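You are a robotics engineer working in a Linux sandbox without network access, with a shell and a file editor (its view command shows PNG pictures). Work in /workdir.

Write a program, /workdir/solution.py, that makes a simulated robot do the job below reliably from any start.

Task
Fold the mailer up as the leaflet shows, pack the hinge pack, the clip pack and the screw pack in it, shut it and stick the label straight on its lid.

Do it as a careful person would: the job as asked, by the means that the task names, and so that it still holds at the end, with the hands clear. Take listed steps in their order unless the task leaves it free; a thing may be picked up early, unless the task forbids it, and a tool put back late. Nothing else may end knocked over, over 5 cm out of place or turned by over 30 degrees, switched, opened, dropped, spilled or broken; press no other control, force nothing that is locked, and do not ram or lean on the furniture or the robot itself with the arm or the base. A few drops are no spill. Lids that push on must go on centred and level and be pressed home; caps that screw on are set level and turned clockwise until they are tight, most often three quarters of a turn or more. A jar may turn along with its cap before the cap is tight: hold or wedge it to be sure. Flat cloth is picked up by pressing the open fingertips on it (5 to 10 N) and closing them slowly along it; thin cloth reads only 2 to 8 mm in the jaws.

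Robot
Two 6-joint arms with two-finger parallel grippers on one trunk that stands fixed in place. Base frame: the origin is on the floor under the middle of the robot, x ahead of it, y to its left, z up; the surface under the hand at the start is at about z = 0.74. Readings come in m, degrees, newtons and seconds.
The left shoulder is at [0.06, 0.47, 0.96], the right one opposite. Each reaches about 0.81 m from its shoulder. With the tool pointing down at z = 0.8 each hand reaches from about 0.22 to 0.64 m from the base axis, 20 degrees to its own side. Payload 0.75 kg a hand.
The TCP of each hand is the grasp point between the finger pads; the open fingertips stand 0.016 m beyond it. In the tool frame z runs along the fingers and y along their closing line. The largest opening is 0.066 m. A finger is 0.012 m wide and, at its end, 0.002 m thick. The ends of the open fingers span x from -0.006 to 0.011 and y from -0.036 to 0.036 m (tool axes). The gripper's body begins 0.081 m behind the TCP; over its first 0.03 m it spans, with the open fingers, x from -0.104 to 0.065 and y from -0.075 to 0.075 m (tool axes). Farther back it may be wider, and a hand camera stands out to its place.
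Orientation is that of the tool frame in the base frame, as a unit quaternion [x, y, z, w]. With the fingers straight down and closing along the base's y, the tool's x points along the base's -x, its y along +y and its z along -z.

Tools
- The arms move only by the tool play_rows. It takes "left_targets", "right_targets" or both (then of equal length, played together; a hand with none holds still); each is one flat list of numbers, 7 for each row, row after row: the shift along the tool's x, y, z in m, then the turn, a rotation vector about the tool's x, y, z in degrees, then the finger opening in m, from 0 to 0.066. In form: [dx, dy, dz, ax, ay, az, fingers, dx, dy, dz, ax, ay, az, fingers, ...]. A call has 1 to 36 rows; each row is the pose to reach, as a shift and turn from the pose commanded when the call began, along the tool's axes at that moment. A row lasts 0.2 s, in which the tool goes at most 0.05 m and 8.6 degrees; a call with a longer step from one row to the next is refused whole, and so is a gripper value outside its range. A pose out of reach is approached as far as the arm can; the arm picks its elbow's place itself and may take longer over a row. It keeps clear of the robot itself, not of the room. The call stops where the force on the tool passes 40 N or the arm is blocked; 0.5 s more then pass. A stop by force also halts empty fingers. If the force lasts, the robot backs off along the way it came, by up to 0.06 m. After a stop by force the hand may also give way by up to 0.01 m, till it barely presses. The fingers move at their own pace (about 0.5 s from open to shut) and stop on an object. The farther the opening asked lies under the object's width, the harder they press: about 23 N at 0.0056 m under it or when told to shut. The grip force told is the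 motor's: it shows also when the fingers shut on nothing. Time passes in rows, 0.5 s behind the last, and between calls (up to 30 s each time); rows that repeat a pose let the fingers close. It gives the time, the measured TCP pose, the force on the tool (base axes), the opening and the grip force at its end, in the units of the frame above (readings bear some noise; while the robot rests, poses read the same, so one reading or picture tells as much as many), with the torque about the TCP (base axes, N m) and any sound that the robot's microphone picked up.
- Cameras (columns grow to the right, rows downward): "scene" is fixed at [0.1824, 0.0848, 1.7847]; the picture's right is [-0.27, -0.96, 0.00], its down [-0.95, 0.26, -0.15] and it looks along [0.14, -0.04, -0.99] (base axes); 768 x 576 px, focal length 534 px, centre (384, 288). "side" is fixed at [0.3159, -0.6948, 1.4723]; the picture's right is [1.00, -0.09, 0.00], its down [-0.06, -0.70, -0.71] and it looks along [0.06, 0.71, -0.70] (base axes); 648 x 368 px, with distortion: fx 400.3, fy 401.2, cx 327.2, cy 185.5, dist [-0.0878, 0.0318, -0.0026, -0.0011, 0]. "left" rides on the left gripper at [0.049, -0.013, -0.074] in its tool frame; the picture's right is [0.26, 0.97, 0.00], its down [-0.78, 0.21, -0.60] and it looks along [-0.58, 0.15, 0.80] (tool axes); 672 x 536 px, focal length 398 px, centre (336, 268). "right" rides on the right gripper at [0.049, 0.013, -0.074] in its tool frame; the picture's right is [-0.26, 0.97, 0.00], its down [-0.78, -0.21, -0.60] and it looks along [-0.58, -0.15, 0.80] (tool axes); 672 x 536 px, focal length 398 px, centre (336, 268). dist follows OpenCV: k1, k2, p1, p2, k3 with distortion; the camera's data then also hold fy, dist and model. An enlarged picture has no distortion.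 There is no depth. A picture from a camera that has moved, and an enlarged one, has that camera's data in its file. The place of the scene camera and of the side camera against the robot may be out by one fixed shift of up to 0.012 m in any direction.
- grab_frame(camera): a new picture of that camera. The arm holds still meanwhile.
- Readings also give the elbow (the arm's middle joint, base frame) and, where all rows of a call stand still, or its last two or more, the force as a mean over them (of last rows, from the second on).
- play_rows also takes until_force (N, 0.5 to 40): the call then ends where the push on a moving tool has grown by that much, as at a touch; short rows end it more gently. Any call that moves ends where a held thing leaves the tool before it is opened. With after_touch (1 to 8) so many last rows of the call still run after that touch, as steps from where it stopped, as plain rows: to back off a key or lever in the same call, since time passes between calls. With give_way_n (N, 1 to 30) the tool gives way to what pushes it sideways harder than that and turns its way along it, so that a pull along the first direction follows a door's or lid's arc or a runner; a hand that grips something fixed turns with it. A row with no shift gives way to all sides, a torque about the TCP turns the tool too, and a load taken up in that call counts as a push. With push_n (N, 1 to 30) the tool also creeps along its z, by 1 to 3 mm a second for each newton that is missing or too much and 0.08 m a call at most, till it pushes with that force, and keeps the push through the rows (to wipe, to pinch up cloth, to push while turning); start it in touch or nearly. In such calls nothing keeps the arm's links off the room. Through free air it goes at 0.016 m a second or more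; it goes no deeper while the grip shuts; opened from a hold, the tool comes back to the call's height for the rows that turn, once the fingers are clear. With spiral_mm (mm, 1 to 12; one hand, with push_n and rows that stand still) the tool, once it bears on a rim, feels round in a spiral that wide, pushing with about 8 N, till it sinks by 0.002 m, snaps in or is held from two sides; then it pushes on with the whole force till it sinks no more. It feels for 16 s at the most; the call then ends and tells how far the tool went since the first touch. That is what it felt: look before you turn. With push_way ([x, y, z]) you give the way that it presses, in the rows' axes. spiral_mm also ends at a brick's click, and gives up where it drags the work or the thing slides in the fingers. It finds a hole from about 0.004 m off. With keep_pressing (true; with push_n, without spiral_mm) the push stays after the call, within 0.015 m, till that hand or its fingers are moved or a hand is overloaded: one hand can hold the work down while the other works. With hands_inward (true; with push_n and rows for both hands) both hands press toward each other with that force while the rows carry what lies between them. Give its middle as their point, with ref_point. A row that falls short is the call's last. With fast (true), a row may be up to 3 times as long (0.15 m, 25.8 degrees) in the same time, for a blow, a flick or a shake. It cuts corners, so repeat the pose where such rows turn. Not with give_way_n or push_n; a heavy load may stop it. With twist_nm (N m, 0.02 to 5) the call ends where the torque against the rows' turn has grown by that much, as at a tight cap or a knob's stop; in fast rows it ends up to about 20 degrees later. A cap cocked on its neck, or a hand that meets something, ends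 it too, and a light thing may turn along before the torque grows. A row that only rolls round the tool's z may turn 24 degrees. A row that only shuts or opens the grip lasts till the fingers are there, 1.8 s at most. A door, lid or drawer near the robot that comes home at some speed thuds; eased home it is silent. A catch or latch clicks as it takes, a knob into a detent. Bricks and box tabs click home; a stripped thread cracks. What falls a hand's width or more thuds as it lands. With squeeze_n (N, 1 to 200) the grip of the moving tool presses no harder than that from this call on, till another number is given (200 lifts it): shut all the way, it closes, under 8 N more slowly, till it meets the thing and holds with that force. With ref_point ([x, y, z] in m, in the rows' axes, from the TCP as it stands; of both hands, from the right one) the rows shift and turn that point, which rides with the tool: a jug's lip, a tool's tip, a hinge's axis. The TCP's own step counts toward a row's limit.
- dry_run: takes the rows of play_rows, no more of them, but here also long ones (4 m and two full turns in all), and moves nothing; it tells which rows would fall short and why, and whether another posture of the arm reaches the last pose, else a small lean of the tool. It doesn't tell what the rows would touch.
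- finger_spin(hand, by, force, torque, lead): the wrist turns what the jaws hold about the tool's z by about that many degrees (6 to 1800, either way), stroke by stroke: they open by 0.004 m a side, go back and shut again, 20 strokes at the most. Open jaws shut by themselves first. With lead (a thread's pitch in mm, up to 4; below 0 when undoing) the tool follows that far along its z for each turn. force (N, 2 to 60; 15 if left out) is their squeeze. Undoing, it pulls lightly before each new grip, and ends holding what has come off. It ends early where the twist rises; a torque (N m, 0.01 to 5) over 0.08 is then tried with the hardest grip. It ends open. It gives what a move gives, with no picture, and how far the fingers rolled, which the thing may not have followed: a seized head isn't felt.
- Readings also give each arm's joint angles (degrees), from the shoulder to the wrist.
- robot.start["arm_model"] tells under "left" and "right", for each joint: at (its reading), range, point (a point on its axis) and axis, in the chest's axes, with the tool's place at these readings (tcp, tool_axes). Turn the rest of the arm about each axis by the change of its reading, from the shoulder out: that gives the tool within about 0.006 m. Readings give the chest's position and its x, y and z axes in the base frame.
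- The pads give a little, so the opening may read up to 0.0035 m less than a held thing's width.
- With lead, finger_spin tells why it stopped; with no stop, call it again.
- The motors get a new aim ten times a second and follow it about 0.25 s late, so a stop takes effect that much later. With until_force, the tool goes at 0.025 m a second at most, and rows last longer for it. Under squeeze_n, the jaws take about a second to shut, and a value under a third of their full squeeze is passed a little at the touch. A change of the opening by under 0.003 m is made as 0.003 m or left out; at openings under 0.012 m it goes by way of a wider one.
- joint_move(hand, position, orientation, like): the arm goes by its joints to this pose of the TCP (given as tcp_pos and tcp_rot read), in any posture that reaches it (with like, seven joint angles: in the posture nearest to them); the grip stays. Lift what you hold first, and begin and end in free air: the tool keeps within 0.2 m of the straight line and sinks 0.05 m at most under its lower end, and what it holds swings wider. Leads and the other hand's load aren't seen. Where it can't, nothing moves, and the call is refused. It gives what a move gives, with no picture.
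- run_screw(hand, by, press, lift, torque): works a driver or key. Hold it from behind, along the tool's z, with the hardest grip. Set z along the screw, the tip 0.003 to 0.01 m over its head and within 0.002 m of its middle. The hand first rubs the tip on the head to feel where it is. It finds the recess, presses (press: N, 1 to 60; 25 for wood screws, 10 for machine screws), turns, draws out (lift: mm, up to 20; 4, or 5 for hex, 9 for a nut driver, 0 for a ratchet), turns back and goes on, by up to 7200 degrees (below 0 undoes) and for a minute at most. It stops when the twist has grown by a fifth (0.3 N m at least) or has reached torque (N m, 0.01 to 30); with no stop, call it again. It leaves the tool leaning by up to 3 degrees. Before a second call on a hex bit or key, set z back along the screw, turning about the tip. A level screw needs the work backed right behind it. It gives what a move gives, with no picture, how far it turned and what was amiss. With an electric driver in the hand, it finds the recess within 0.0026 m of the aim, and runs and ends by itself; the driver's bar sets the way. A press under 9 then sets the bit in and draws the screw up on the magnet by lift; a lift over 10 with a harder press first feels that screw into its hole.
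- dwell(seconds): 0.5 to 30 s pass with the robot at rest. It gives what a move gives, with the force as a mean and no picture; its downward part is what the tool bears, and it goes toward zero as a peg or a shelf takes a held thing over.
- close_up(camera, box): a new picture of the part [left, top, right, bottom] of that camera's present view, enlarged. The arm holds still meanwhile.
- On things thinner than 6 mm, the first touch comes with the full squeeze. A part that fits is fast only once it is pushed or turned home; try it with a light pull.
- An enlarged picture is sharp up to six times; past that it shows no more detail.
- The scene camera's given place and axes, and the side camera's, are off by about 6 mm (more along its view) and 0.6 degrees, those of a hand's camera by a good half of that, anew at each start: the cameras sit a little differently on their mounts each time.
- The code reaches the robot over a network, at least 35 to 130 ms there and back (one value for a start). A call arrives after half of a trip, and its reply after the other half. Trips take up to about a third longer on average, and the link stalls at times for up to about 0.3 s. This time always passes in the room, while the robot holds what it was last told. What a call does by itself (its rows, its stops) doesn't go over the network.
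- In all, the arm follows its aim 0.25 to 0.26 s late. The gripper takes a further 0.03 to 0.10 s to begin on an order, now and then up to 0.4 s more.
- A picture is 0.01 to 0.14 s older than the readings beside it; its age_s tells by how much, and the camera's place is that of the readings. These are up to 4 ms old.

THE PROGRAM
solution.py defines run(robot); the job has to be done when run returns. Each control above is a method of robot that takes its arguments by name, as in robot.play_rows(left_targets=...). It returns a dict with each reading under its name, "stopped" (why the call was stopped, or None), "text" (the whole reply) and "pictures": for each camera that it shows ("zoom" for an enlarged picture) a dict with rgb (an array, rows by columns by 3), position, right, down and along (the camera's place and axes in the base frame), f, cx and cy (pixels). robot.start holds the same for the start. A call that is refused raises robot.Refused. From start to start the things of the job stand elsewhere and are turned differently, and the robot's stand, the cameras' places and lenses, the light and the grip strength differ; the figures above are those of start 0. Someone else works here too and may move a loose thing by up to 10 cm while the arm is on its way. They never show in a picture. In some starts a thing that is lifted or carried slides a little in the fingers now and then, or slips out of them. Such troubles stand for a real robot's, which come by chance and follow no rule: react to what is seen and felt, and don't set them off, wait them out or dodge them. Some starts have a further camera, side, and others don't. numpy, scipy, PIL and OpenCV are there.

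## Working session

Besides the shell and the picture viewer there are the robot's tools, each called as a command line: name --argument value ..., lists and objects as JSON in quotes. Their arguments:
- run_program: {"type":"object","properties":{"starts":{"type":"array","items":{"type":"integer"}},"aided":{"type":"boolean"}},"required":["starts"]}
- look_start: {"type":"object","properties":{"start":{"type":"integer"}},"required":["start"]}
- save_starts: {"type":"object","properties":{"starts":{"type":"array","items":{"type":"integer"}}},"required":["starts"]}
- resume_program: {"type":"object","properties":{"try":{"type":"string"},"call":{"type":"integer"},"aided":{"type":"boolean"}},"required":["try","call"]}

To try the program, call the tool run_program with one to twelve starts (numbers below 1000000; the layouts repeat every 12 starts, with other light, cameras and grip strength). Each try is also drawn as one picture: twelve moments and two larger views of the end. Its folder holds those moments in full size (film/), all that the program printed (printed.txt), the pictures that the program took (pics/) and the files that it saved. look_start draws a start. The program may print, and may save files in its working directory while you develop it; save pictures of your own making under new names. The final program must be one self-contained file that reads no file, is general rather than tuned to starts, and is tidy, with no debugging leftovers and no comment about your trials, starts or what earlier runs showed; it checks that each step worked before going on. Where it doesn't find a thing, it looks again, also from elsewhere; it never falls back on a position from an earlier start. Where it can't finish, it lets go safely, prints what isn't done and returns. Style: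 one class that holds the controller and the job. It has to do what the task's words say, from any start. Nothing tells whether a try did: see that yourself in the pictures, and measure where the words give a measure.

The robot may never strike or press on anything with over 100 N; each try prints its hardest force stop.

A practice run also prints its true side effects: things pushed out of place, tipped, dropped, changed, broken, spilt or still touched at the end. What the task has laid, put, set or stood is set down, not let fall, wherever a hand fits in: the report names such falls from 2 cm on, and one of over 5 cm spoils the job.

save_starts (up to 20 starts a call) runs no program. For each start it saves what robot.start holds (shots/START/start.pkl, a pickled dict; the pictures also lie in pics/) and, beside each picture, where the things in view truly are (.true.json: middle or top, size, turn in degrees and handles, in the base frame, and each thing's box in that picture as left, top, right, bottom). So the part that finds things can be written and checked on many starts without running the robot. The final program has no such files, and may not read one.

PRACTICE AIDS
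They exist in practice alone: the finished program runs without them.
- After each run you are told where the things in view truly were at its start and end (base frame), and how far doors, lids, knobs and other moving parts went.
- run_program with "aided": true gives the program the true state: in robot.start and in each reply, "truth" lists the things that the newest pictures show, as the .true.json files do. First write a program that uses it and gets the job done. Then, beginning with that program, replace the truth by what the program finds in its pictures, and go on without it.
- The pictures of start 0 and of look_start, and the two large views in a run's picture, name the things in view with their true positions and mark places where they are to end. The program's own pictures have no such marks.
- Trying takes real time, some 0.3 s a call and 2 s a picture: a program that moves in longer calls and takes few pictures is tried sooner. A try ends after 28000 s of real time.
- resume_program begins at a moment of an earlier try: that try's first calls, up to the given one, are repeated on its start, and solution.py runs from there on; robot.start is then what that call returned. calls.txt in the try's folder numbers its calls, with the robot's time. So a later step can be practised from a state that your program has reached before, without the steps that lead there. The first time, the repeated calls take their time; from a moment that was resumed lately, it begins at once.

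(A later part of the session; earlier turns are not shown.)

```bash
cd /workdir && sed -n 268,342p src/a_head.py; cat src/g_shut.py src/i_job.py
```

```text
# Strokes that fold a side, in the plane across its creases. Each row: x and z of the finger that works; pitch
# and opening of the hand; the push along x and z. RAISE works with the lower finger and the others with the upper
# one. ROLL is led into by ROLL_HIGH, or by ROLL_LOW if the inner wall has been turned over before.
RAISE = [(218, 45, 80, 66, 0, 0), (218, 4, 80, 66, 0, 0), (203, 3, 80, 66, -1.2, 0), (196, 17, 80, 66, -1.5, 0.3),
         (186, 30, 80, 66, -1.5, 0.3), (162, 59, 78, 66, -1.2, 0.1), (131, 81, 72, 50, -1.1, -0.1),
         (95, 88, 69, 40, -1, -0.5), (66, 81, 69, 36, -1, -1), (58, 66, 69, 36, -0.7, -1.6), (57, 52, 69, 36, -0.3, -1.7)]
ROLL_HIGH = [(152, 100, 69, 46, 0, 0), (140, 67, 69, 46, 0, 0), (128, 67, 69, 46, -0.5, 0), (105, 72, 69, 46, -1.2, -0.3),
             (80, 69, 69, 46, -1.2, -0.8)]
ROLL_LOW = [(115, 120, 55, 66, 0, 0), (80, 69, 55, 66, 0, 0), (62, 70, 55, 66, -1.5, 0), (47, 71, 55, 66, -2.5, 0)]
ROLL = [(56, 65, 69, 46, -2.5, -1), (63, 57, 76, 37, -2.5, -2.5), (69, 51, 82, 30, -2.5, -4),
        (70, 44, 86, 29, -2, -4), (70, 30, 88, 29, -1.5, -4), (70, 12, 89, 29, -0.5, -4), (71, 12, 89, 28, 0, 0)]
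PINCH = [(x, 12, 89, opening, 0, 0) for x, opening in ((78, 21), (83, 16), (87, 12), (89, 9), (89, 6))]
# The stroke that shuts the lid, with the far finger on the lid and the near one on the tuck flap. Each row: the
# lid's angle; y of the far finger, as on the flat blank; pitch and opening of the hand; the push along y and z.
TIP_LID = [(-7, 198, 97, 66, 0, 0), (15, 198, 97, 66, -1.3, -0.4), (40, 198, 97, 66, -1, -1.2), (60, 198, 95, 66, -0.7, -2),
           (80, 198, 90, 66, -0.3, -3)]
STRADDLE = [(60, 198, 95, 66, -0.3, -0.6), (38, 200, 99, 66, 0, 0), (32, 184, 103, 66, 0, 0), (46, 176, 102, 66, -0.2, -0.3)]
PRESS_LID = [(74, 176, 66, 41, 0.3, -6), (79, 176, 80, 41, 0, -7), (82, 176, 82, 58, 0, -5), (90, 176, 82, 58, 0, -14)]


def blank_edges():
    """Points on the blank's plain edges, their outward normals, and which of them belong to slots."""
    points, normals, slot = [], [], []
    for k, polygon in enumerate([OUTLINE] + SLOTS):
        for a, b in zip(polygon, np.roll(polygon, -1, 0)):
            length, (x, y) = norm(b - a), abs(a + b) / 2
            if length < 8 or x > 214 or (97 < x < 146 and 53 < y < 58):
                continue
            t = (b - a) / length
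            for u in np.linspace(2, length - 2, max(2, int(length / 4))):
                points.append([*(a + t * u), 3])
                normals.append([t[1], -t[0], 0])
                slot.append(k > 0)
    return A(points), A(normals), A(slot)


EDGE, EDGE_OUT, EDGE_SLOT = blank_edges()


class View:
    """A picture with its pinhole camera: axes (right, down, along as columns) and place."""

    def __init__(self, picture):
        self.rgb, self.hand = picture["rgb"], None
        self.f, self.centre = picture["f"], A([picture["cx"], picture["cy"]])
        u, _, v = np.linalg.svd(np.c_[picture["right"], picture["down"], picture["along"]])
        self.axes, self.place = u @ v, 1000 * A(picture["position"], float)
        self.soft = cv2.GaussianBlur(self.rgb.astype(np.float32), (0, 0), 0.7)

    def pixel(self, points):
        q = (points - self.place) @ self.axes
        return self.centre + self.f * q[..., :2] / np.maximum(q[..., 2:], 1.0)

    def point(self, pixels, height):
        """Where the rays through these pixels meet a level plane."""
        ray = np.concatenate([(pixels - self.centre) / self.f, np.ones_like(pixels[..., :1])], -1) @ self.axes.T
        return self.place + ray * (height - self.place[2]) / ray[..., 2:]

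    def holds(self, pixels, margin=4):
        return ((pixels > margin) & (pixels < A(self.rgb.shape[1::-1]) - margin)).all(-1)

    def edges(self, image, points, along, outward, reach, hidden=None, ridge=False):
        """Seeks the sharpest fall of `image` across each edge point, or its ridge, within `reach` pixels.

        Gives the pixels found, the edge normals in the picture and the size of the fall."""
        at = self.pixel(points)
        t = self.pixel(points + along) - at
        n = np.c_[t[:, 1], -t[:, 0]] / (norm(t)[:, None] + 1e-9)
        n *= np.sign(((self.pixel(points + outward) - at) * n).sum(1))[:, None]
        steps = np.arange(-reach - 2, reach + 2.01, 0.5)
        where = (at[:, None] + n[:, None] * steps[:, None] - 0.5).transpose(2, 0, 1)[::-1]
        value = map_coordinates(image, where, order=1, mode="nearest")
        fall, steps = value[:, 2:-2] if ridge else value[:, :-4] - value[:, 4:], steps[2:-2]
        if hidden is not None:
            fall *= map_coordinates(hidden, where, order=0, mode="nearest")[:, 2:-2] == 0

    # ------------------------------------------------------------------ the lid
    def crease_wing(self, h, angle):
        """Pushes a wing over while the other hand, astride the front wall, presses on the floor."""
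        holder, stops = OTHER[h], []
        for y, z, pitch in ((-62, 85, 72), (-61, 28, 75), (-65, 13, 86), (-66, 3, 90)):
            place, tool = posed(holder, (0, y, z), 90, pitch, 82)
            stops.append((place, turn("y", 7 * SIDE[holder]) @ tool, 56))
        self.fly(**{holder: stops[0]})
        self.settle(holder, within=3)
        self.go(holder, *stops[1:3], step=15)
        self.settle(holder, within=1.5)
        self.go(holder, stops[3], (None, None, None, -22 * UP), step=6)
        self.ang('held')
        self.push_over(h, ("wing", SIDE[h]), WING, angle, 14, 7)
        self.go(holder, (None, None, None, 0 * UP), *stops[2::-1], step=15)

    def crease_tuck(self, h, angle):
        """Clamps the tuck flap by its corner and turns it about its crease."""
        def stop(angle, opening, back=0):
            axes, shift, _ = panels({**self.folds, "tuck": angle})["tuck"]
            place, tool = posed(h, (52, 238, 1.5), 208, 0, -90)
            return axes @ (place - back * tool[:, 2]) + shift, axes @ tool, opening

        start, rest = self.folds["tuck"], SET * angle
        self.fly(**{h: stop(start, 36, 60)})
        self.go(h, stop(start, 36), step=20)
        self.settle(h, within=1.5)
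        self.go(h, stop(start, 0), (None,), squeeze_n=12)
        self.ang('clamped')
        self.go(h, *[(*stop(a, 0), [0, 0.8, 0]) for a in np.linspace(start, angle, 20)[1:]])
        self.call("dwell", seconds=4)
        self.ang('tuck')
        self.go(h, *[(*stop(a, 0), 0 * UP) for a in np.linspace(angle, rest, 8)[1:]])
        self.go(h, stop(rest, 26), (None,), stop(rest, 26, 60))
        self.folds["tuck"] = rest

    def shut_stops(self, h, keys):
        stops = []
        for lid, y, pitch, opening, push_y, push_z in keys:
            tool = turn("y", 14 * SIDE[h]) @ pointing(90, pitch, -90 * SIDE[h])
            far = spot({"back": 91, "lid": lid - 1}, "lid", -8 * SIDE[h], y, 0)
            stops.append((far - opening / 2 * tool[:, 1] * np.sign(tool[1, 1]), tool, opening, A([0, push_y, push_z])))
        return stops

    def pinch_stop(self, h, lid, tuck):
        """The stop at which the fingertips hold lid and tuck flap at these angles."""
        folds = {"back": 91, "lid": lid - 1, "tuck": tuck}
        _, y, z = spot(folds, "lid", 0, 176, 0) - spot(folds, "tuck", 0, 254, 0)
        pitch = 92 - np.degrees(np.arctan2(z, y))
        return self.shut_stops(h, [(lid, 176, pitch, min(66, np.hypot(y, z)), -0.2, -0.3 - (lid - 46) / 12)])[0]

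    def tuck_in(self, h, most):
        """Tips the lid forward and pinches the tuck flap in, to that angle, as it nears the front wall."""
        tipped = self.folds["lid"] > 35
        stops = self.shut_stops(h, STRADDLE[1:] if tipped else TIP_LID)
        self.fly(**{h: (stops[0][0] + 55 * UP, *stops[0][1:3])})
        self.go(h, stops[0], step=20)
        if not tipped:
            self.go(h, *stops[1:], step=8)
            self.call("dwell", seconds=8)
        self.go(h, *self.shut_stops(h, STRADDLE[2:] if tipped else STRADDLE), step=12)
        self.ang('rest')
        for tuck in np.linspace(72, most, 8):
            place, tool, opening, push = self.pinch_stop(h, 47, tuck)
            self.go(h, (place, tool, None, push), (place, tool, opening), squeeze_n=20)
        self.ang('pinched')
        for lid, less in ((54, 0), (61, 0), (66, 3), (70, 10)):
            self.go(h, self.pinch_stop(h, lid, most - less), step=5)
            self.ang(lid)

    def shut_lid(self, h, attempt):
        """Gets the tuck flap behind the front wall and presses the lid home."""
        stops = self.shut_stops(h, PRESS_LID)
        if self.folds["lid"] < 68:
            self.tuck_in(h, 128 + 4 * attempt)
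        else:
            stops = stops[2:]
            self.fly(**{h: (stops[0][0] + 50 * UP, *stops[0][1:3])})
        self.go(h, *stops, step=5)
        self.call("dwell", seconds=8)
        self.ang('shut')
        self.release(h, up=50)
        self.folds.update(LID_STATES[-1])

    def look_aside(self, panel, y, z, pitch):
        """Measures a crease from the left side, as a view from above does not show how high its panel stands."""
        self.fly(left=(*posed("left", (190, y, z), 180, pitch), 66))
        self.call("dwell", seconds=0.5)
        frame = self.origin, self.yaw
        self.fit(self.hand_view("left"), [panel])
        self.origin, self.yaw = frame
        return self.folds[panel]

    def lid_is_shut(self):
        return self.folds["lid"] > 40 and self.look_aside("lid", -25, 135, 55) > 78

    # ------------------------------------------------------------------ the job
    def achieve(self, what, where, step, done, *doubtful, holder=None, tries=4):
        """Does a step, with the mailer at that place and held down, till a look at it shows that it has worked."""
        self.todo = what
        for attempt in self.attempts(what, tries):
            try:
                self.bring(where)
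                if holder:
                    self.hold_end(holder)
                    self.ang('held', holder)
                step(attempt)
                if holder:
                    self.release(holder, up=max(40, 85 - self.aim(holder)[0][2]))
            except Trouble as trouble:
                print(f"Trouble with {what}: {trouble}")
                self.let_go()
            self.look(*doubtful)
            if done():
                return
        raise Trouble(f"{tries} tries did not do it")

    def fold_end(self, h, where):
        """Folds the ears of one end in and rolls its side wall over them."""
        side = SIDE[h]
        self.achieve(f"the {h} ears", where, lambda attempt: self.fold_ears(h, attempt), lambda: self.ears_in(h),
                     *[(name, side) for name in EARS], "front", "back", holder=OTHER[h])
        self.achieve(f"the {h} side wall", where, lambda attempt: self.raise_side(h, attempt),
                     lambda: self.folds["outer", side] > 42, ("outer", side), holder=OTHER[h])
        self.achieve(f"the {h} inner wall", where, lambda attempt: self.close_side(h, attempt),
                     lambda: side in self.locked and self.folds["outer", side] > 80, ("outer", side), holder=OTHER[h])
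        self.folds.update(side_folds(side, SIDE_STATES[-1]))

    def fold_tray(self):
        self.achieve("raising the lid", HOME, self.lift_back, lambda: self.folds["back"] > 25, "back")
        self.achieve("the front wall", LEFT_WORK, self.raise_front, lambda: self.folds["front"] > 84, "front")
        self.achieve("the back wall", LEFT_WORK, self.crease_back, lambda: self.folds["back"] > 83, "back")
        self.fold_end("left", LEFT_WORK)
        self.fold_end("right", RIGHT_WORK)

    def pack(self, name):
        def done():
            self.locate(name)
            return self.stowed(name)

        self.locate(name)
        self.achieve(f"the {name}", RIGHT_WORK, lambda _: self.stow("left", name), done, tries=6)

    def shut(self):
        self.achieve("the tuck flap", RIGHT_WORK, lambda attempt: self.crease_tuck("left", 116 + 5 * attempt),
                     lambda: self.look_aside("tuck", 45, 170, 50) > 50, holder="right")
        for h in HANDS:
            self.achieve(f"the {h} wing", RIGHT_WORK, lambda attempt: self.crease_wing(h, 170 + 2 * attempt),
                         lambda: self.folds["wing", SIDE[h]] > 78, ("wing", SIDE[h]))
        self.achieve("shutting the lid", RIGHT_WORK, lambda attempt: self.shut_lid("left", attempt),
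                     self.lid_is_shut, "lid", holder="right")

    def work(self):
        self.todo = "finding the blank"
        self.get_ready()
        self.view_room()
        self.make_room()
        self.fold_tray()
        for name in PACKS:
            self.pack(name)
        self.shut()
        self.achieve("the label", RIGHT_WORK, lambda _: self.stick_label(), self.labelled)
        self.achieve("pressing the label down", RIGHT_WORK, lambda _: self.dab_label("left"), self.lid_is_shut)
        self.park(*HANDS)
```

```bash
cd /workdir && cat src/c_see.py src/d_place.py
```

```text
    # ------------------------------------------------------------------ seeing the folded mailer
    def placed(self, state):
        """Axes, shift and flat outline of each panel in the base frame."""
        frame, origin = turn("z", state["yaw"]), A([state["x"], state["y"], self.table])
        return {key: (frame @ axes, origin + frame @ shift, shape) for key, (axes, shift, shape) in panels(state).items()}

    def sketch(self, view, state):
        """The mailer as a view from above would show it: 1 on its faces and 2 on cut edges that face up."""
        image, parts = np.zeros(view.rgb.shape[:2], np.uint8), []
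        for key, (axes, shift, shape) in self.placed(state).items():
            face = shape @ axes[:, :2].T + shift
            cuts = CUTS[key] @ axes.T + shift
            along = cuts[:, 1] - cuts[:, 0]
            upward = np.cross(along, axes[:, 2]) / norm(along)[:, None]
            upward *= np.sign(((cuts[:, 0] - face.mean(0)) * upward).sum(1))[:, None]
            parts.append((face[:, 2].max(), [face, face + 3 * axes[:, 2]], cuts[upward[:, 2] > 0.6]))
        for _, faces, cuts in sorted(parts, key=lambda part: part[0]):
            for face in np.round(16 * view.pixel(A(faces)) - 8).astype(np.int32):
                cv2.fillPoly(image, [face], 1, shift=4)
            cv2.polylines(image, np.round(16 * view.pixel(cuts) - 8).astype(np.int32), False, 2, 2, shift=4)
        return image

    def hidden(self, view):
        """The part of a view that the arms hide."""
        if view.hand:
            return self.finger_mask(view, 7)
        mask = np.zeros(view.rgb.shape[:2], np.uint8)
        for h in HANDS:
            q = self.joints(h)
            (place, tool), links = self.true_pose(h, q), chain(h, q + self.zero[h])[1][1:4]
            wider = np.outer([1, 1, 1, 0, 0, 0, 0], [0, self.opening(h) / 2, 0]) + 5
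            parts = [place + A(list(product(*zip(low - more, high + more)))) @ tool.T for (low, high), more in zip(HAND_BOXES, wider)]
            parts += [(ends[:, None] + 110 * (CUBE - UP / 2)).reshape(-1, 3) for ends in (links[:2], links[1:])]
            for part in parts:
                cv2.fillConvexPoly(mask, cv2.convexHull(view.pixel(part).clip(-9999, 9999).astype(np.int32)), 1)
        return mask

    def evidence(self, view):
        """Per pixel, what speaks for a face of the card, what for the dashes of a cut edge, and what is hidden."""
        red, blue, hidden = view.soft[..., 0], view.soft[..., 2], self.hidden(view)
        ground = view.point(np.moveaxis(np.indices(red.shape)[::-1], 0, -1).astype(float), self.table)
        warmth = (red - blue) / (red + blue + 10)
        rough = (self.cardness(view.soft) > 0.5) & ((abs(ground[..., :2] - [400, 0]) < [250, 480]).all(-1) | bool(view.hand))
        if rough.mean() < 0.003:
            raise Trouble("the mailer is not to be seen")
        card, table = np.median(warmth[rough]), np.median(warmth[~rough])
        face = np.clip(((warmth - table) / (card - table) - 0.68) / 0.3, -0.5, 0.5) * rough - 0.5 * ~rough
        grey = view.soft.mean(2)
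        dashes = np.sqrt(cv2.cornerMinEigenVal(grey, 5).clip(0)) / (cv2.blur(grey, (7, 7)) + 25)
        return face * (hidden == 0), cv2.GaussianBlur(dashes, (0, 0), 1.2) * rough / 0.012, hidden

    def refine(self, view, evidence, state, expected, spread):
        """Draws the mailer's outline and cut edges onto those in the view; also gives the share of its outline found."""
        (_, dashes, hidden), keys = evidence, list(state)

        def rim(values, offset=0):
            axes, shift, _ = zip(*self.placed(dict(zip(keys, values))).values())
            axes, shift = A(axes)[RIM_PANEL], A(shift)[RIM_PANEL]
            return (axes @ (RIM + offset * UP)[..., None])[..., 0] + shift, (axes @ RIM_ALONG[..., None])[..., 0], axes[..., 2]

        def misfit(values):
            error = ((view.pixel(rim(values, offset)[0]) - at) * normal).sum(1)[good]
            return np.r_[np.arcsinh(error / leeway) / 2, (values - [expected[k] for k in keys]) / [spread[k] for k in keys]]

        values = A([state[key] for key in keys])
        for reach in (9, 5, 3):
            image, (points, along, thick) = self.sketch(view, dict(zip(keys, values))), rim(values)
            across = unit(np.cross(along, points - view.place))
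            drawn = [map_coordinates(image, view.pixel(points + k * across).T[::-1] - 0.5, order=0) for k in (-2.8, 0, 2.8)]
            shown = map_coordinates(hidden, view.pixel(points).T[::-1] - 0.5, order=0) == 0
            outward = across * np.where(drawn[2] == 0, 1, -1)[:, None]
            cut, outline = drawn[1] == 2, (drawn[0] == 0) != (drawn[2] == 0)
            offset = (~cut * 1.5 * np.sign((thick * outward).sum(1)))[:, None]
            edge = view.edges(view.soft[..., 0] - view.soft[..., 2], rim(values, offset)[0], along, outward, reach)
            ridge = view.edges(dashes, points, along, outward, reach, ridge=True)
            at, normal, leeway = np.where(cut[:, None], ridge[0], edge[0]), edge[1], reach / 4
            good = np.where(cut, ridge[2] > 1.5, outline & (edge[2] > 8)) & shown
            values = least_squares(misfit, values, max_nfev=5).x
        return dict(zip(keys, values)), (edge[2] > 8)[outline & shown].sum() / ((outline & shown).sum() + 1)

    def fit(self, view, doubtful=()):
        """Fits the mailer's frame and creases to a view and tells how well; the doubtful creases may be at any angle."""
        evidence = face, dashes, hidden = self.evidence(view)
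        cut = (np.maximum(face, 0) + np.minimum(dashes, 2.5) - 0.8) * (hidden == 0)
        area, creases = (norm(self.origin - view.place) / view.f) ** 2, self.folds
        state = expected = {"x": self.origin[0], "y": self.origin[1], "yaw": self.yaw, **creases}
        spread = {**dict.fromkeys(creases, 1.5), "front": 6, "back": 6, "x": 30, "y": 30, "yaw": 30}
        choices = {key: [side_folds(key[1], angles) for angles in SIDE_STATES] if key[0] == "outer"
                   else LID_STATES if key == "lid"
                   else [{key: a} for a in np.arange(-30 if key[0] in EARS else 0, 120, 2.0)] for key in doubtful}
        spread.update({key: 30 for choice in choices.values() for key in choice[0]})

        def score(state):
            image = self.sketch(view, state)
            strain = sum(4 * abs(state[key] - angle) / spread[key] for key, angle in creases.items())
            return area * (face[image == 1].sum() + cut[image == 2].sum()) - strain

        for step in (8, 4, 4, 2):
            for key in (key for key in state if spread[key] > 2):
                changes = [{key: state[key] + way * step / (1 + (key == "yaw"))} for way in (0, -1, 1)]
                state = max(({**state, **change} for change in changes + choices.get(key, []) * (step > 2)), key=score)
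        expected = {key: state[key] if spread[key] > 6 else value for key, value in expected.items()}
        state, share = self.refine(view, evidence, state, expected, spread)
        self.origin, self.yaw = A([state.pop("x"), state.pop("y"), self.table]), state.pop("yaw")
        self.folds = {key: state[key] if spread[key] > 2 else angle for key, angle in creases.items()}
        return share

    def seek_mailer(self, about):
        """Finds the mailer, as far as it is folded, anywhere on the table and within a quarter turn of that yaw."""
        view = self.scene_view()
        face = self.evidence(view)[0]
        card = cv2.morphologyEx((face > 0).astype(np.uint8), cv2.MORPH_CLOSE, np.ones((5, 5), np.uint8))
        _, _, sizes, middles = cv2.connectedComponentsWithStats(card)
        seen, found = view.point(middles[1 + sizes[1:, 4].argmax()], self.table + 30), []
        for yaw in np.arange(-90, 90, 5.0) + about:
            state = {"x": seen[0], "y": seen[1], "yaw": yaw, **self.folds}
            drawn = view.point(np.argwhere(self.sketch(view, state)).mean(0)[::-1], self.table + 30)
            state["x"], state["y"] = (2 * seen - drawn)[:2]
            gain = face[self.sketch(view, state) > 0].sum() * (1 - abs(yaw - about) / 1200)
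            found.append((gain, state["x"], state["y"], wrap(yaw)))
        _, x, y, self.yaw = max(found)
        self.origin = A([x, y, self.table])

    def look(self, *doubtful):
        """Takes the hands away and measures the mailer anew; seeks it if it is not where it was."""
        self.park(*HANDS)
        folds, yaw, results = self.folds, self.yaw, []
        for about, more in ((None, ()), (yaw, ()), (yaw, ("front", "back")), (yaw + 180, ())):
            self.folds = folds
            if about is not None:
                self.seek_mailer(about)
            view = self.scene_view(self.world([0, 40, 30]), 600)
            results.append((self.fit(view, (*doubtful, *more)), self.origin, self.yaw, self.folds))
            if results[-1][0] > 0.75:
                break
        share, self.origin, self.yaw, self.folds = max(results, key=lambda result: result[0])
        if share < 0.6:
            raise Trouble("the mailer is not as it should be")

    def check_place(self):
        """Makes sure, past the hands, that the mailer still lies where it was."""
        known = origin, yaw, _ = self.origin, self.yaw, self.folds
        share = self.fit(self.scene_view(self.world([0, 40, 30]), 600))
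        moved = share < 0.5 or norm(self.origin - origin) > 7 or abs(self.yaw - yaw) > 4
        self.origin, self.yaw, self.folds = known
        if moved:
            raise Trouble("the mailer has been moved")

    def view_room(self):
        """Notes the post bin and the label feeder as things to keep clear of."""
        view, inside = self.scene_view(), True
        for height in (35, 90):
            colours, grid = self.plan_view(view, self.table + height, 14)
            red, green, blue = np.moveaxis(colours, -1, 0)
            inside = inside & (green - blue > 0.55 * (green + 15)) & (red > 0.95 * green) & (grid[..., 0] > 520)
        rim = grid[cv2.morphologyEx(inside.astype(np.uint8), cv2.MORPH_OPEN, np.ones((2, 2), np.uint8)) > 0]
        x, y, _, yaw = self.seek_label(view)[:4]
        feeder = A(list(product(range(-60, 61, 15), range(-20, 101, 15), [FEEDER_HEIGHT]))) @ turn("z", yaw).T
        self.room = np.vstack([ROOM, feeder + [x, y, self.table]]
                              + [np.c_[rim, np.full(len(rim), self.table + height)] for height in (35, 90)])


    # ------------------------------------------------------------------ placing the blank
    def press(self, force, inward=0, height=30, **poses):
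        """Comes down on (place, tool axes[, opening]) and keeps pressing there."""
        self.fly(**{h: (p[0] + height * UP, p[1], p[2] if len(p) > 2 else 0) for h, p in poses.items()})
        self.play({h: self.path(h, [(p[0] + [0, 0, 8],)], 13) for h, p in poses.items()})
        self.settle(*poses)
        self.play({h: self.path(h, [(p[0],), (None, None, None, inward - force * UP)]) for h, p in poses.items()})
        for _ in range(3):
            sunk = {h: self.lag(h)[2] for h in poses if self.lag(h)[2] < -2.5}
            if not sunk:
                return
            if any(self.pose(h)[0][2] < poses[h][0][2] - 12 for h in sunk):
                break
            self.play({h: self.path(h, [(self.aim(h)[0] + [0, 0, depth],)]) for h, depth in sunk.items()})
        raise Trouble("a hand finds nothing to press on")

    def release(self, *hands, up=30):
        """Takes the push off, parts the fingers, which may have caught the card, and lifts the hands."""
        self.play({h: self.path(h, [(None, None, None, 0 * UP), (None, None, max(10, self.grip[h])), (None,),
                                    (self.aim(h)[0] + up * UP,)], 15) for h in hands})

    def fingertip_for(self, h, track):
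        """The steepest tool axes with which a hand can follow these places over the table, or None."""
        if self.world(track)[:, 0].min() < 270:
            return None
        tools = (pointing(55 * SIDE[h] - self.yaw, pitch, 30 * SIDE[h]) for pitch in (85, 72, 60))
        return next((tool for tool in tools if all(self.easy(h, place, tool) for place in track)), None)

    def plan_drag(self):
        """Tracks and tool axes for two fingertips that drag the flat blank a stretch towards its home."""
        middle, rest = A([0, 62, 0.0]), wrap(-90 - self.yaw)
        spots = A([(x, y, 3) for x in range(-200, 201, 20) for y in range(-90, 241, 20)
                   if cv2.pointPolygonTest(OUTLINE.astype(np.float32), (x, y), True) > 16])
        for most, farthest in ((65, 150), (45, 150), (30, 100), (15, 80), (0, 50)):
            angle = np.clip(rest, -most, most)
            goal = [*HOME, 0] + turn("z", -90) @ middle - [55 * min(1, abs(rest - angle) / 20), 0, -self.table]
            shift = self.local(goal) - middle
            shift *= min(1, farthest / (norm(shift) + 1e-6))
            tracks = np.stack([middle + u * shift + (spots - middle) @ turn("z", u * angle).T for u in np.linspace(0, 1, 5)], 1)
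            options = [[(track, tool) for track in tracks for tool in [self.fingertip_for(h, track)] if tool is not None]
                       for h in HANDS]
            pairs = sorted(product(*options), key=lambda pair: (
                abs(norm(pair[0][0][0] - pair[1][0][0]) - 240) + 0.5 * norm(pair[0][0][0] + pair[1][0][0] - 2 * middle)
                + 400 * (pair[0][1][2, 2] + pair[1][1][2, 2])))
            for (left, left_tool), (right, right_tool) in pairs:
                if (self.world(left) - self.world(right))[:, 1].min() > 110 and all(
                        clearance(a + HAND @ left_tool.T, b, right_tool) > 32 for a, b in zip(left, right)):
                    return {"left": (left, left_tool), "right": (right, right_tool)}
        raise Trouble("the blank is out of reach")

    def drag(self, tracks, force=12):
        """Presses fingertips on the card and slides it along their tracks."""
        self.press(force, **{h: (track[0], tool) for h, (track, tool) in tracks.items()})
        count = int(max(norm(np.diff(track, axis=0)).max() for track, _ in tracks.values()) / 10) + 1
        plans = {}
        for h, (track, _) in tracks.items():
            track = track - track[0] + self.aim(h)[0]
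            places = np.vstack([np.linspace(a, b, count + 1)[1:] for a, b in zip(track, track[1:])])
            ways = np.repeat(np.diff(track, axis=0), count, 0)
            pushes = 0.3 * force * ways / (norm(ways)[:, None] + 2) - [0, 0, force]
            plans[h] = self.path(h, [(place, None, None, push) for place, push in zip(places, pushes)])
        self.play(plans)
        self.release(*tracks)

    def end_spot(self, h):
        """Where, and with what tool axes, shut fingers can press on their own end of the mailer.

        On a rolled wall the fingers stand side by side: one under the other would dig into its top."""
        if self.folds["inner", SIDE[h]] > 80:
            return posed(h, (91 if self.folds["wing", 1] > 60 and self.folds["lid"] < 68 else 86, -14, 61), 180, 28)
        place, tool = posed(h, (80 if self.folds["outer", SIDE[h]] < 30 else 50, -14, 3), 180, 78, -90)
        return place, turn("x", 6) @ tool

    def hold_end(self, h):
        """Holds the mailer down at the hand's own end: by its floor, astride the wall there, unless it is packed."""
        if self.folds["inner", SIDE[h]] <= 80:
            self.press(18, **{h: self.end_spot(h)})
        elif any(map(self.in_mailer, self.packs)):
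            self.press(16, inward=[-1.3 * SIDE[h], 0, 0], **{h: (*self.end_spot(h), 36)})
        else:
            place, tool = posed(h, (103, -14, 3), 180, 90, -90)
            self.press(20, height=75, **{h: (place, turn("x", 6) @ tool, 60)})

    def bring(self, goal):
        """Slides the mailer till it lies square at that place; it takes two hands to turn it or once it is packed."""
        for _ in range(4):
            shift, angle = self.local([*goal, self.table]), wrap(-90 - self.yaw)
            if norm(shift) < 14 and abs(angle) < 5:
                return
            if abs(angle) > 4 or any(map(self.in_mailer, self.packs)):
                spots, angle = {h: self.end_spot(h) for h in HANDS}, np.clip(angle, -25, 25)
            else:
                h = "left" if self.origin[1] + goal[1] > 30 else "right"
                spots, angle = {h: posed(h, (15, -12, 3), 150, 84, -120)}, 0
            self.drag({h: (A([u * shift + turn("z", u * angle) @ place for u in (0, 0.5, 1)]),
                           turn("z", angle) @ tool) for h, (place, tool) in spots.items()})
            carried = {name: self.local(self.packs[name][0]) for name in self.packs if self.in_mailer(name)}
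            self.origin, self.yaw = self.world(shift), self.yaw + angle
            self.packs.update({name: (self.world(foot), self.packs[name][1] + angle, self.packs[name][2]) for name, foot in carried.items()})
            self.look()

    def at_home(self):
        return norm(self.origin[:2] - HOME) < 9 and abs(wrap(self.yaw + 90)) < 3

    def get_ready(self):
        """Calibrates hands and cameras on the flat blank and brings it before the robot, lid away."""
        self.park(*HANDS)
        self.find_blank()
        for _ in range(5):
            before, at_home = self.world(OUTLINE @ np.eye(2, 3)), self.at_home()
            views = self.survey()
            view = self.find_blank()
            if norm(self.world(OUTLINE @ np.eye(2, 3)) - before).max() > 3:
                continue
            good = self.calibrate(views)
            self.fix_scene(view)
            if good and at_home:
                return
            for _ in range(10):
                if self.at_home():
                    break
                self.drag(self.plan_drag())
                self.park(*HANDS)
                self.find_blank()
        raise Trouble("the blank could not be placed and measured")
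```

```bash
cd /workdir && cat src/e_fold.py src/dev.py
```

```text
    # ------------------------------------------------------------------ ways of folding
    def give(self, h, way):
        """How many mm the fingertips yield to each newton along that way."""
        axes, points, tip, _ = chain(h, self.goal[h])
        levers = np.cross(axes, tip - points) @ turn("z", self.yaw) @ way
        return (levers ** 2 / STIFFNESS).sum() / 1000

    def swing(self, h, stops, within=1.5, most=5):
        """Follows stops along a flap's arc, then pushes on along it till the fingertips are at the last one."""
        self.go(h, *stops, step=10)
        way, push, more = unit(stops[-1][0] - stops[-2][0]), self.push[h], 0
        for _ in range(5):
            short = -self.lag(h) @ way
            if abs(short) < within or more >= most:
                break
            more = min(most, more + 0.8 * short / self.give(h, way))
            print('  more', round(short, 1), round(more, 1))
            self.go(h, (None, None, None, push + more * way), (None,))

    def stroke(self, h, panel, keys, angle, push=1):
        """The stop of a stroke at that angle of the panel's crease."""
        keys = A(keys, float)
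        x, y, z, azimuth, pitch, roll, opening, force = (np.interp(angle, keys[:, 0], column) for column in keys.T[1:])
        point, tool = posed(h, (x, y, z), azimuth, pitch, roll)
        axes, shift, _ = panels({**self.folds, panel: angle})[panel]
        across = tool[:, 1] * np.sign(tool[2, 1])
        return axes @ point + shift + opening / 2 * across, tool, opening, push * force * axes[:, 2]

    def fold(self, h, panel, keys, start, end, step=5):
        """Takes a panel from its rest to that angle, holds it while the crease sets and lets it spring back."""
        self.swing(h, [self.stroke(h, panel, keys, a, np.clip((a - start) / 30, 0, 1))
                       for a in np.linspace(start, end, 2 + int((end - start) / step))])
        self.call("dwell", seconds=9)
        self.show('held', h); self.ang()
        rest = SET * end
        self.go(h, *[self.stroke(h, panel, keys, a, max(0, a - rest) / (end - rest))
                     for a in np.arange(end, rest - 15, -8)], step=15)
        self.folds[panel] = rest
        if panel in ("front", "back") and end > 140:        # the flat ears were bent back on the side walls
            self.folds.update({(panel + " ear", side): -20.0 for side in (-1, 1)})

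    def push_over(self, h, panel, keys, end, lead, step=5):
        """Folds a panel with shut fingers that come up behind it from `lead` away."""
        start = self.folds[panel] - 4
        place, tool, _, push = self.stroke(h, panel, keys, start)
        place = place - lead * unit(push)
        self.fly(**{h: (place - 70 * tool[:, 2], tool, 0)})
        self.go(h, (place,), step=20)
        self.settle(h, within=2.5)
        self.fold(h, panel, keys, start, end, step)
        self.back_off(h, 70)

    def crank(self, h, edge, tool, radius, angle, force, lift, aside=0):
        """Lifts a flat flap by its edge: the lower pad is pushed against it and takes it along on its arc."""
        across = tool[:, 1] * np.sign(tool[2, 1])
        edge, inward = edge + 33 * across, unit(across * [1, 1, 0])
        self.fly(**{h: (edge - 9 * inward + 30 * UP, tool, 66)})
        self.go(h, (edge - 9 * inward + 6 * UP,), step=13)
        self.settle(h, within=1.2)
        self.go(h, (edge - 8 * inward,), (None, None, None, -4 * UP), step=3)
        foot = edge + self.lag(h)[2] * UP
        self.go(h, *[(foot - 8 * (1 - u) * inward, None, None, 3 * u * inward - 1.5 * UP) for u in (0.25, 0.5, 0.75, 1)])
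        self.go(h, (None, None, None, 3 * inward - 5 * UP), (None,))
        self.go(h, (None, None, None, force * (inward + aside) - 4 * UP), (None, None, None, force * (inward + aside)))
        met, top, stops = self.lag(h) @ inward, np.radians(angle), []
        if met > 9:
            raise Trouble("the finger missed a flap's edge")
        for a in np.r_[1.5 / radius, np.linspace(3 / radius, top, int(radius * top / 2.5))]:
            radial, along = np.cos(a) * inward - np.sin(a) * UP, np.cos(a) * UP + np.sin(a) * inward
            stops.append((foot + (max(met, 0) + radius) * inward - radius * radial, None, None,
                          force * min(1, 1.75 - 1.5 * a) * (radial + aside) + lift * min(4 * a, 1) * along))
        self.go(h, *stops)
        print('crank', force, (foot - edge)[2].round(1), round(met, 1), self.lag(h))
        self.go(h, (None, None, None, 0 * UP), (self.aim(h)[0] * UP + (edge - 9 * inward) * [1, 1, 0],), step=15)

    def back_off(self, h, length=60):
        """Draws a hand back along its fingers."""
        place, tool = self.aim(h)
        self.go(h, (None, None, None, 0 * UP), (place - length * tool[:, 2],))

    # ------------------------------------------------------------------ the walls
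    def lift_back(self, attempt):
        """Gets a finger under the left wing and turns lid and back wall up like a page."""
        if attempt == 2 or not self.folds["wing", -1]:
            self.press(22, right=(A([70, 180, 3.0]), pointing(170, 60)))
            self.crank("left", *posed("left", (132.7, 180, 0), 180, 82, 90), 45, 34, 4.5, 1.3)
            self.folds["wing", -1] = 14
            self.release("right")
        self.press(22, right=(A([25, -22, 6.0]), pointing(90, 55), 66))
        self.ang('cranked', 'left')
        place, tool = self.stroke("left", "back", PAGE, 0)[:2]
        self.fly(left=(place + [-36, 0, 12], tool, 66))
        self.go("left", (place + [-30, 0, -2],), step=15)
        self.settle("left", within=1.5)
        self.go("left", (place + [-29, 0, -9],), (None, None, None, -3 * UP), step=4)
        self.go("left", (place + [-3, 0, self.lag("left")[2] - 9], None, None, [1, 0, -0.3]), step=4)
        self.ang('under', 'left')
        self.fold("left", "back", PAGE, 0, 88)
        self.back_off("left")
        self.release("right")

    def crease_back(self, attempt):
        """Pushes the raised lid over from behind, so that the back wall is left standing."""
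        self.press(22, right=(A([202, -10, 6.0]), pointing(180, 84, 180), 66))
        if self.folds["back"] < 66:
            self.push_over("left", "back", BACK, 128, 7)
        self.push_over("left", "back", BACK_LOW, 151 + 2 * min(attempt, 2), 8)
        self.release("right")

    def raise_front(self, attempt):
        """Lifts the front wall by its edge if it lies flat, and pushes it over so that it is left standing."""
        self.press(22, right=(A([71, 22, 3.0]), pointing(174, 45, 93)))
        if self.folds["front"] < 15:
            self.crank("left", *posed("left", (-57, -109, 0), 90, 79, 90), 55, 45, 6.5, 2.4, A([0.1, 0, 0]))
            self.folds["front"] = 22
            self.ang('cranked')
        start = max(24, self.folds["front"] - 7)
        place, tool = self.stroke("left", "front", FRONT, start)[:2]
        self.fly(left=(place + [0, -13, 45], tool, 66))
        self.go("left", (place + [0, -13, 0],), step=15)
        self.settle("left")
        self.go("left", (place,), step=5)
        self.fold("left", "front", FRONT, start, 152 + 4 * (start > 66))
        self.go("left", (self.aim("left")[0] + [0, -5, 50],))
        self.release("right", up=15)

    def ears_in(self, h):
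        return all(self.folds[name, SIDE[h]] > 72 for name in EARS) and min(self.folds["front"], self.folds["back"]) > 84

    def fold_ears(self, h, attempt):
        """Pushes the ears of one end in, low down where their walls give least, and sets the walls upright again."""
        for name in EARS:
            ear = name, SIDE[h]
            if self.folds[ear] <= 72:
                self.push_over(h, ear, EARS[name], 149 + 4 * attempt, 10 if self.folds[ear] > 10 else 24, 8)
        for wall in NUDGE:
            if not self.locked or self.folds[wall] <= 84:
                self.nudge(h, wall)

    def nudge(self, h, wall):
        """Pushes a wall upright again; folding an ear leans it outward."""
        stops = [self.stroke(h, wall, NUDGE[wall], angle, 0.5) for angle in range(62, 101, 4)]
        place, tool = stops[0][:2]
        self.fly(**{h: (place - 60 * tool[:, 2], tool, 0)})
        self.go(h, *stops, (None,), (None,), step=15)
        self.show('nudged', h); self.ang()
        self.go(h, *[(*stop[:3], 0 * UP) for stop in stops[-3::-2]], step=15)
        self.back_off(h)

    def side_stops(self, h, keys, finger):
        """The stops of a stroke across a side's creases; finger is 1 for the lower one and -1 for the upper."""
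        stops = []
        for x, z, pitch, opening, push_x, push_z in keys:
            place, tool = posed(h, (x, -17, z), 180, pitch, -90)
            tool = turn("x", 5) @ tool
            stops.append((place + finger * opening / 2 * tool[:, 1] * np.sign(-SIDE[h] * tool[0, 1]), tool, opening,
                          A([SIDE[h] * push_x, 0, push_z])))
        return stops

    def raise_side(self, h, attempt):
        """Lifts a side by its edge and pushes it over the ears, so that its creases are set."""
        stops = self.side_stops(h, RAISE, 1)
        if self.folds["top", SIDE[h]] < 15:
            self.crank(h, *posed(h, (212.7, -8, 0), 180, 82, -90), 59, 45, 4 + min(attempt, 2) / 2, 1.1)
        else:
            self.fly(**{h: (stops[0][0] + 60 * UP, *stops[0][1:3])})
        self.ang('cranked')
        self.go(h, *stops[:2], step=15)
        self.settle(h, within=1.5)
        self.go(h, *stops[2:], step=8)
        self.call("dwell", seconds=5)
        self.ang('raised')
        self.go(h, *[(*stop[:3], 0 * UP) for stop in stops[:-4:-1]], (stops[-5][0] + 35 * UP,), step=15)
        self.folds.update(side_folds(SIDE[h], (50, 42, 18)))

    def roll_side(self, h):
        """Turns the inner wall over and down, and pinches it to the outer wall till its tabs are over the slots."""
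        tip = spot(self.folds, ("inner", SIDE[h]), 212.7 * SIDE[h], 0)
        stops = self.side_stops(h, (ROLL_LOW if tip[2] < 78 and abs(tip[0]) < 100 else ROLL_HIGH) + ROLL, -1)
        print('tip', tip)
        self.fly(**{h: stops[0][:3]})
        self.go(h, *stops[1:-4], step=7)
        self.ang('rolled')
        self.go(h, *stops[-4:], step=4)
        self.ang('down')
        for stop in self.side_stops(h, PINCH, -1):
            self.go(h, stop, (None,), squeeze_n=20)
        self.ang('pinched')
        self.go(h, (None, None, 0), (None,), squeeze_n=5)
        self.go(h, (None, None, 0, -16 * UP), *[(None,)] * 5)
        self.ang('pushed')
        self.go(h, (None, None, None, 0 * UP), (None,), (None, None, 30), (None,), (self.aim(h)[0] + 70 * UP,))
        self.folds.update({(name, SIDE[h]): 90.0 for name in ("front ear", "back ear", "outer", "top", "inner")})

    def lock_side(self, h, force):
        """Presses on a rolled wall so that its tabs click into the floor."""
        place, tool = posed(h, (93, -14, 60), 180, 80, -90)
        self.fly(**{h: (place + 22 * UP, turn("x", 5) @ tool, 0)})
        self.go(h, (place + 10 * UP,))
        self.settle(h, within=1.2)
        self.go(h, (place,), (place - 2 * UP, None, None, -force * UP), *[(None,)] * 4, step=4)
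        self.ang('locked')
        self.release(h, up=60)

    def close_side(self, h, attempt):
        """Rolls a raised side over the ears and locks it; if its two tabs weren't heard, it is pressed once more."""
        standing = self.folds["outer", SIDE[h]] > 80
        self.locked.discard(SIDE[h])
        if not standing:
            self.clicks = 0
            if not self.locked:
                self.nudge(h, "back")
            self.roll_side(h)
        self.lock_side(h, 20 if standing else 15)
        print('clicks', self.clicks)
        if standing or self.clicks >= 2:
            self.locked.add(SIDE[h])

import pickle, os, time, traceback
np.set_printoptions(precision=2, suppress=True, linewidth=200)
def print(*a):
    with open('log.txt', 'a') as f: f.write(' '.join(map(str, a)) + '\n')
def _enc(o):
    if isinstance(o,View): return {'__view__':{k:v for k,v in vars(o).items() if k!='soft'}}
    if isinstance(o,dict): return {k:_enc(v) for k,v in o.items()}
    if isinstance(o,(list,tuple)): return type(o)(_enc(v) for v in o)
    return o
def _dec(o):
    if isinstance(o,dict):
        if '__view__' in o:
            v=View.__new__(View); v.hand=None; v.__dict__.update(o['__view__']); v.soft=cv2.GaussianBlur(v.rgb.astype(np.float32),(0,0),0.7); return v
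        return {k:_dec(v) for k,v in o.items()}
    if isinstance(o,(list,tuple)): return type(o)(_dec(v) for v in o)
    return o
def dump(o,p): pickle.dump(_enc(o),open(p,'wb'))
def undump(p): return _dec(pickle.load(open(p,'rb')))
AB={'left':'L','right':'R','front':'f','back':'b','outer':'o','inner':'i','wall':'w','top':'t','ear':'e'}
class Dev(Job):
    def __init__(s, robot, load=None):
        s.T={}; s.n=0; s.k=0; s.t0=time.time()
        if load:
            s.folds={}; s.room=ROOM; s.clicks=0; s.locked=set(); s.packs={}; s.bent={h:1 for h in HANDS}; s.__dict__.update(undump(load)); s.folds={**dict.fromkeys(list(PANELS)[1:],0.),**s.folds}; s.robot=robot; s.k=0; s.trace=0; s.t0=time.time()
        else:
            super().__init__(robot); s.cams=dict(robot.start['pictures'])
            for t in robot.start.get('truth') or []: s.T[t['name']]=dict(t,t=0)
    def call(s,name,**a):
        r=super().call(name,**a); s.n+=1
        for t in r.get('truth') or []: s.T[t['name']]=dict(t,t=s.now['t'])
        if r.get('stopped'): print('STOP',s.n,r['stopped'])
        for l in r.get('text','').split('\n'):
            if name not in ('grab_frame','close_up') and l.strip() and not l.startswith(('t:','left_','right_','left joints','right joints','chest','truth','stops so far','stopped in')): print('TEXT',s.n,s.now['t'],l[:200])
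        return r
    def play(s,plans,*a,**k):
        for h,p in plans.items():
            Q=A([r[0] for r in p])
            if abs(Q[:,4]).min()<18 and not k.get('fast'): print('near singular',s.n,h,Q[abs(Q[:,4]).argmin()].round())
        try: super().play(plans,*a,**k)
        finally:
            if not k.get('fast'):
                print(f"~ {s.n} t={s.now['t']:.1f} "+' | '.join(f"{h[0]} p={s.pose(h)[0].round(1)} e={s.lag(h).round(1)} F={s.push[h].round(1)} op={s.opening(h):.0f}" for h in HANDS if h in plans or norm(s.push[h])>0))
    def check(s,name):
        d={k:v for k,v in s.__dict__.items() if k!='robot'}; dump(d,f'ck_{name}.pkl'); print(f'== checkpoint {name} call {s.n} t={s.now["t"]}')
    def show(s,tag,*hs):
        for h in hs:
            p,R=s.pose(h); a,Ra=s.aim(h)
            print(f"{tag} t={s.now['t']} {h[0]} p={np.round(p,1)} err={np.round(p-a,1)} rot={np.round(rotvec(R@Ra.T),1)} op={s.opening(h):.1f}")
    def snap(s,name,cams=('scene',),at=(0,30,30),size=420):
        s.k+=1
        for c in cams:
            if c in HANDS: p=s.call('grab_frame',camera=c)['pictures'][c]
            else:
                C=View(s.cams[c]); P=s.world(at); u,v=C.pixel(P); hh,ww=C.rgb.shape[:2]
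                w=min(size*C.f/norm(P-C.place)/2,ww/2,hh/2*4/3); h=w*.75; u=np.clip(u,w,ww-w); v=np.clip(v,h,hh-h)
                p=s.call('close_up',camera=c,box=[int(u-w),int(v-h),int(u+w),int(v+h)])['pictures']['zoom']
            cv2.imwrite(f's{s.k:03d}_{name}_{c}.png'.replace(' ','_'),p['rgb'][:,:,::-1])
        s.state(name)
    def state(s,tag=''):
        o=[]
        for n,t in sorted(s.T.items()):
            if 'now' in t and t['t']>=s.now['t']-.01 and abs(t['now'])>.5: o.append(''.join(AB.get(w,w) for w in n.split()[1:])+f"={t['now']:.0f}")
        m=s.T.get('mailer')
        if m: print(f'  #{s.k}',tag,'box',np.round(s.local(A(m['centre'])*1000)),round(wrap(m['yaw']-s.yaw)),'tilt',m['tilt'],'' if m['t']>=s.now['t']-.01 else '(old)',' '.join(o))
def run(robot):
    try: main(robot)
    except Exception: print("\n".join(l[:160] for l in traceback.format_exc().split("\n") if "^^" not in l))
def lower(place,tool,g):
    y=tool[:,1]*np.sign(tool[2,1]); return A(place,float)+y*(g/2+2)
def _ang(s,tag='',*cams):
    if not s.T: return
    s.snap(str(tag),cams=[c for c in ('side','scene') if c in s.cams]+list(cams),size=440)
Dev.ang=_ang
def _angle(s,name):
    s.call('grab_frame',camera='scene'); t=s.T.get('mailer '+name)
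    return round(t['now'],1) if t and t['t']>=s.now['t']-.01 else None
Dev.angle=_angle
NAMES={'front':'front wall','back':'back wall','lid':'lid','tuck':'tuck flap'}
for m_,n_ in ((-1,'left'),(1,'right')):
    for k_,t_ in (('front ear','front ear'),('back ear','back ear'),('wing','lid wing'),('outer','outer wall'),('top','wall top'),('inner','inner wall')): NAMES[k_,m_]=n_+' '+t_
def _true(s): return {k:s.T['mailer '+n]['now'] for k,n in NAMES.items() if 'mailer '+n in s.T and s.T['mailer '+n]['t']>=s.now['t']-.01}
Dev.true=_true
def _keep(s,name,view,doubt=()):
    s.k+=1; cv2.imwrite(f's{s.k:03d}_{name}.png',view.rgb[:,:,::-1])
    dump(dict(hid=s.hidden(view),doubt=doubt,view=view,T=s.T,true=s.true(),origin=s.origin,yaw=s.yaw,folds=dict(s.folds),table=s.table),f'g{s.k:03d}_{name}.pkl')
Dev.keep=_keep
def load(robot,name='cal',run='024'):
    import glob
    F=[(abs(undump(f)['now']['t']-robot.start['t']),f) for f in glob.glob(f'/workdir/runs/{run}_start*/ck_{name}.pkl')]
    print('load',min(F)); return Dev(robot,load=min(F)[1])
def _fit(j,v,doubt=()):
    before=j.origin,j.yaw,dict(j.folds); j.lastview=None
    q=Job.fit(j,v,doubt); j.lastq=q
    if j.T:
        after=j.origin,j.yaw,j.folds; j.origin,j.yaw,j.folds=before
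        j.call("grab_frame",camera="scene"); j.keep('_'.join(map(nm,doubt))[:30] or 'look',v,doubt); j.origin,j.yaw,j.folds=after; j.state('look')
    else:
        j.k+=1; cv2.imwrite(f's{j.k:03d}_look.png',v.rgb[:,:,::-1])
        dump(dict(hid=j.hidden(v),doubt=doubt,view=v,T={},true={},origin=before[0],yaw=before[1],folds=before[2],table=j.table),f'g{j.k:03d}_look.pkl')
    T=j.true()
    print('     fit',round(q,3),j.origin[:2].round(1),round(j.yaw,1),' '.join(f"{nm(k)}={a:.0f}"+(f"({T[k]:.0f})" if k in T else '') for k,a in j.folds.items() if k in doubt or k in ('front','back') or (k[0] in ('top','inner') and ('outer',k[1]) in doubt)))
    return q
Dev.fit=_fit
def nm(k): return k if isinstance(k,str) else k[0].replace(' ear','E')+'LR'[k[1]>0]

class Enough(Exception): pass
def _attempts(j,what,tries):
    skip=getattr(j,'skip',None); first=0
    if getattr(j,'ending',0): raise Enough
    if skip: j.skip=None; first=int(skip[-1])
    if getattr(j,'until',None) and j.until in what: j.ending=1
    for a in range(first,tries):
        print('=====',what,a,j.n,j.now['t']); j.check(f'{what}{a}'.replace(' ','_')); yield a
Dev.attempts=_attempts
def _skipper(name):
    def f(j,*a,**k):
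        skip=getattr(j,'skip',None)
        if skip and not (name=='achieve' and a[0].replace(' ','_')==skip[:-1]): return
        return getattr(Job,name)(j,*a,**k)
    setattr(Dev,name,f)
for n_ in ('achieve','get_ready','view_room','make_room','locate'): _skipper(n_)
def resume(robot,until=None):
    import glob
    F=sorted((abs(float(l.split('t=')[1])-robot.start['t']),f,l.split()[2]) for f in glob.glob('/workdir/runs/*/log.txt') if f>'/workdir/runs/089' for l in open(f) if l.startswith('== checkpoint') and l.split()[2][-1].isdigit())
    T=robot.start['t']; G=[]
    for d,f,n in F:
        if d>40: break
        c=undump(os.path.dirname(f)+f'/ck_{n}.pkl'); L=open(os.path.dirname(f)+'/calls.txt').read().split('\n') if os.path.exists(os.path.dirname(f)+'/calls.txt') else []
        if any(l.startswith(f"{c['n']} {T:.1f} s") for l in L): G.append((d,os.path.dirname(f)+f'/ck_{n}.pkl',n))
    F=G
    print('resume',F[0]); j=Dev(robot,load=F[0][1]); j.skip=F[0][2]; j.until=until; j.ending=0
    return j
def finish(j):
    try: j.work(); print('ALL DONE')
    except Enough: print('ENOUGH')
    except Trouble as t:
        print('NOT DONE',j.todo,t); j.let_go()
    j.snap('end',size=400); j.check('end')
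def _aside(j,panel,*a):
    before=j.folds[panel]; r=Job.look_aside(j,panel,*a)
    if panel=='tuck' and j.T and before>50: j.folds[panel]=before; return before
    return r
Dev.look_aside=_aside
```

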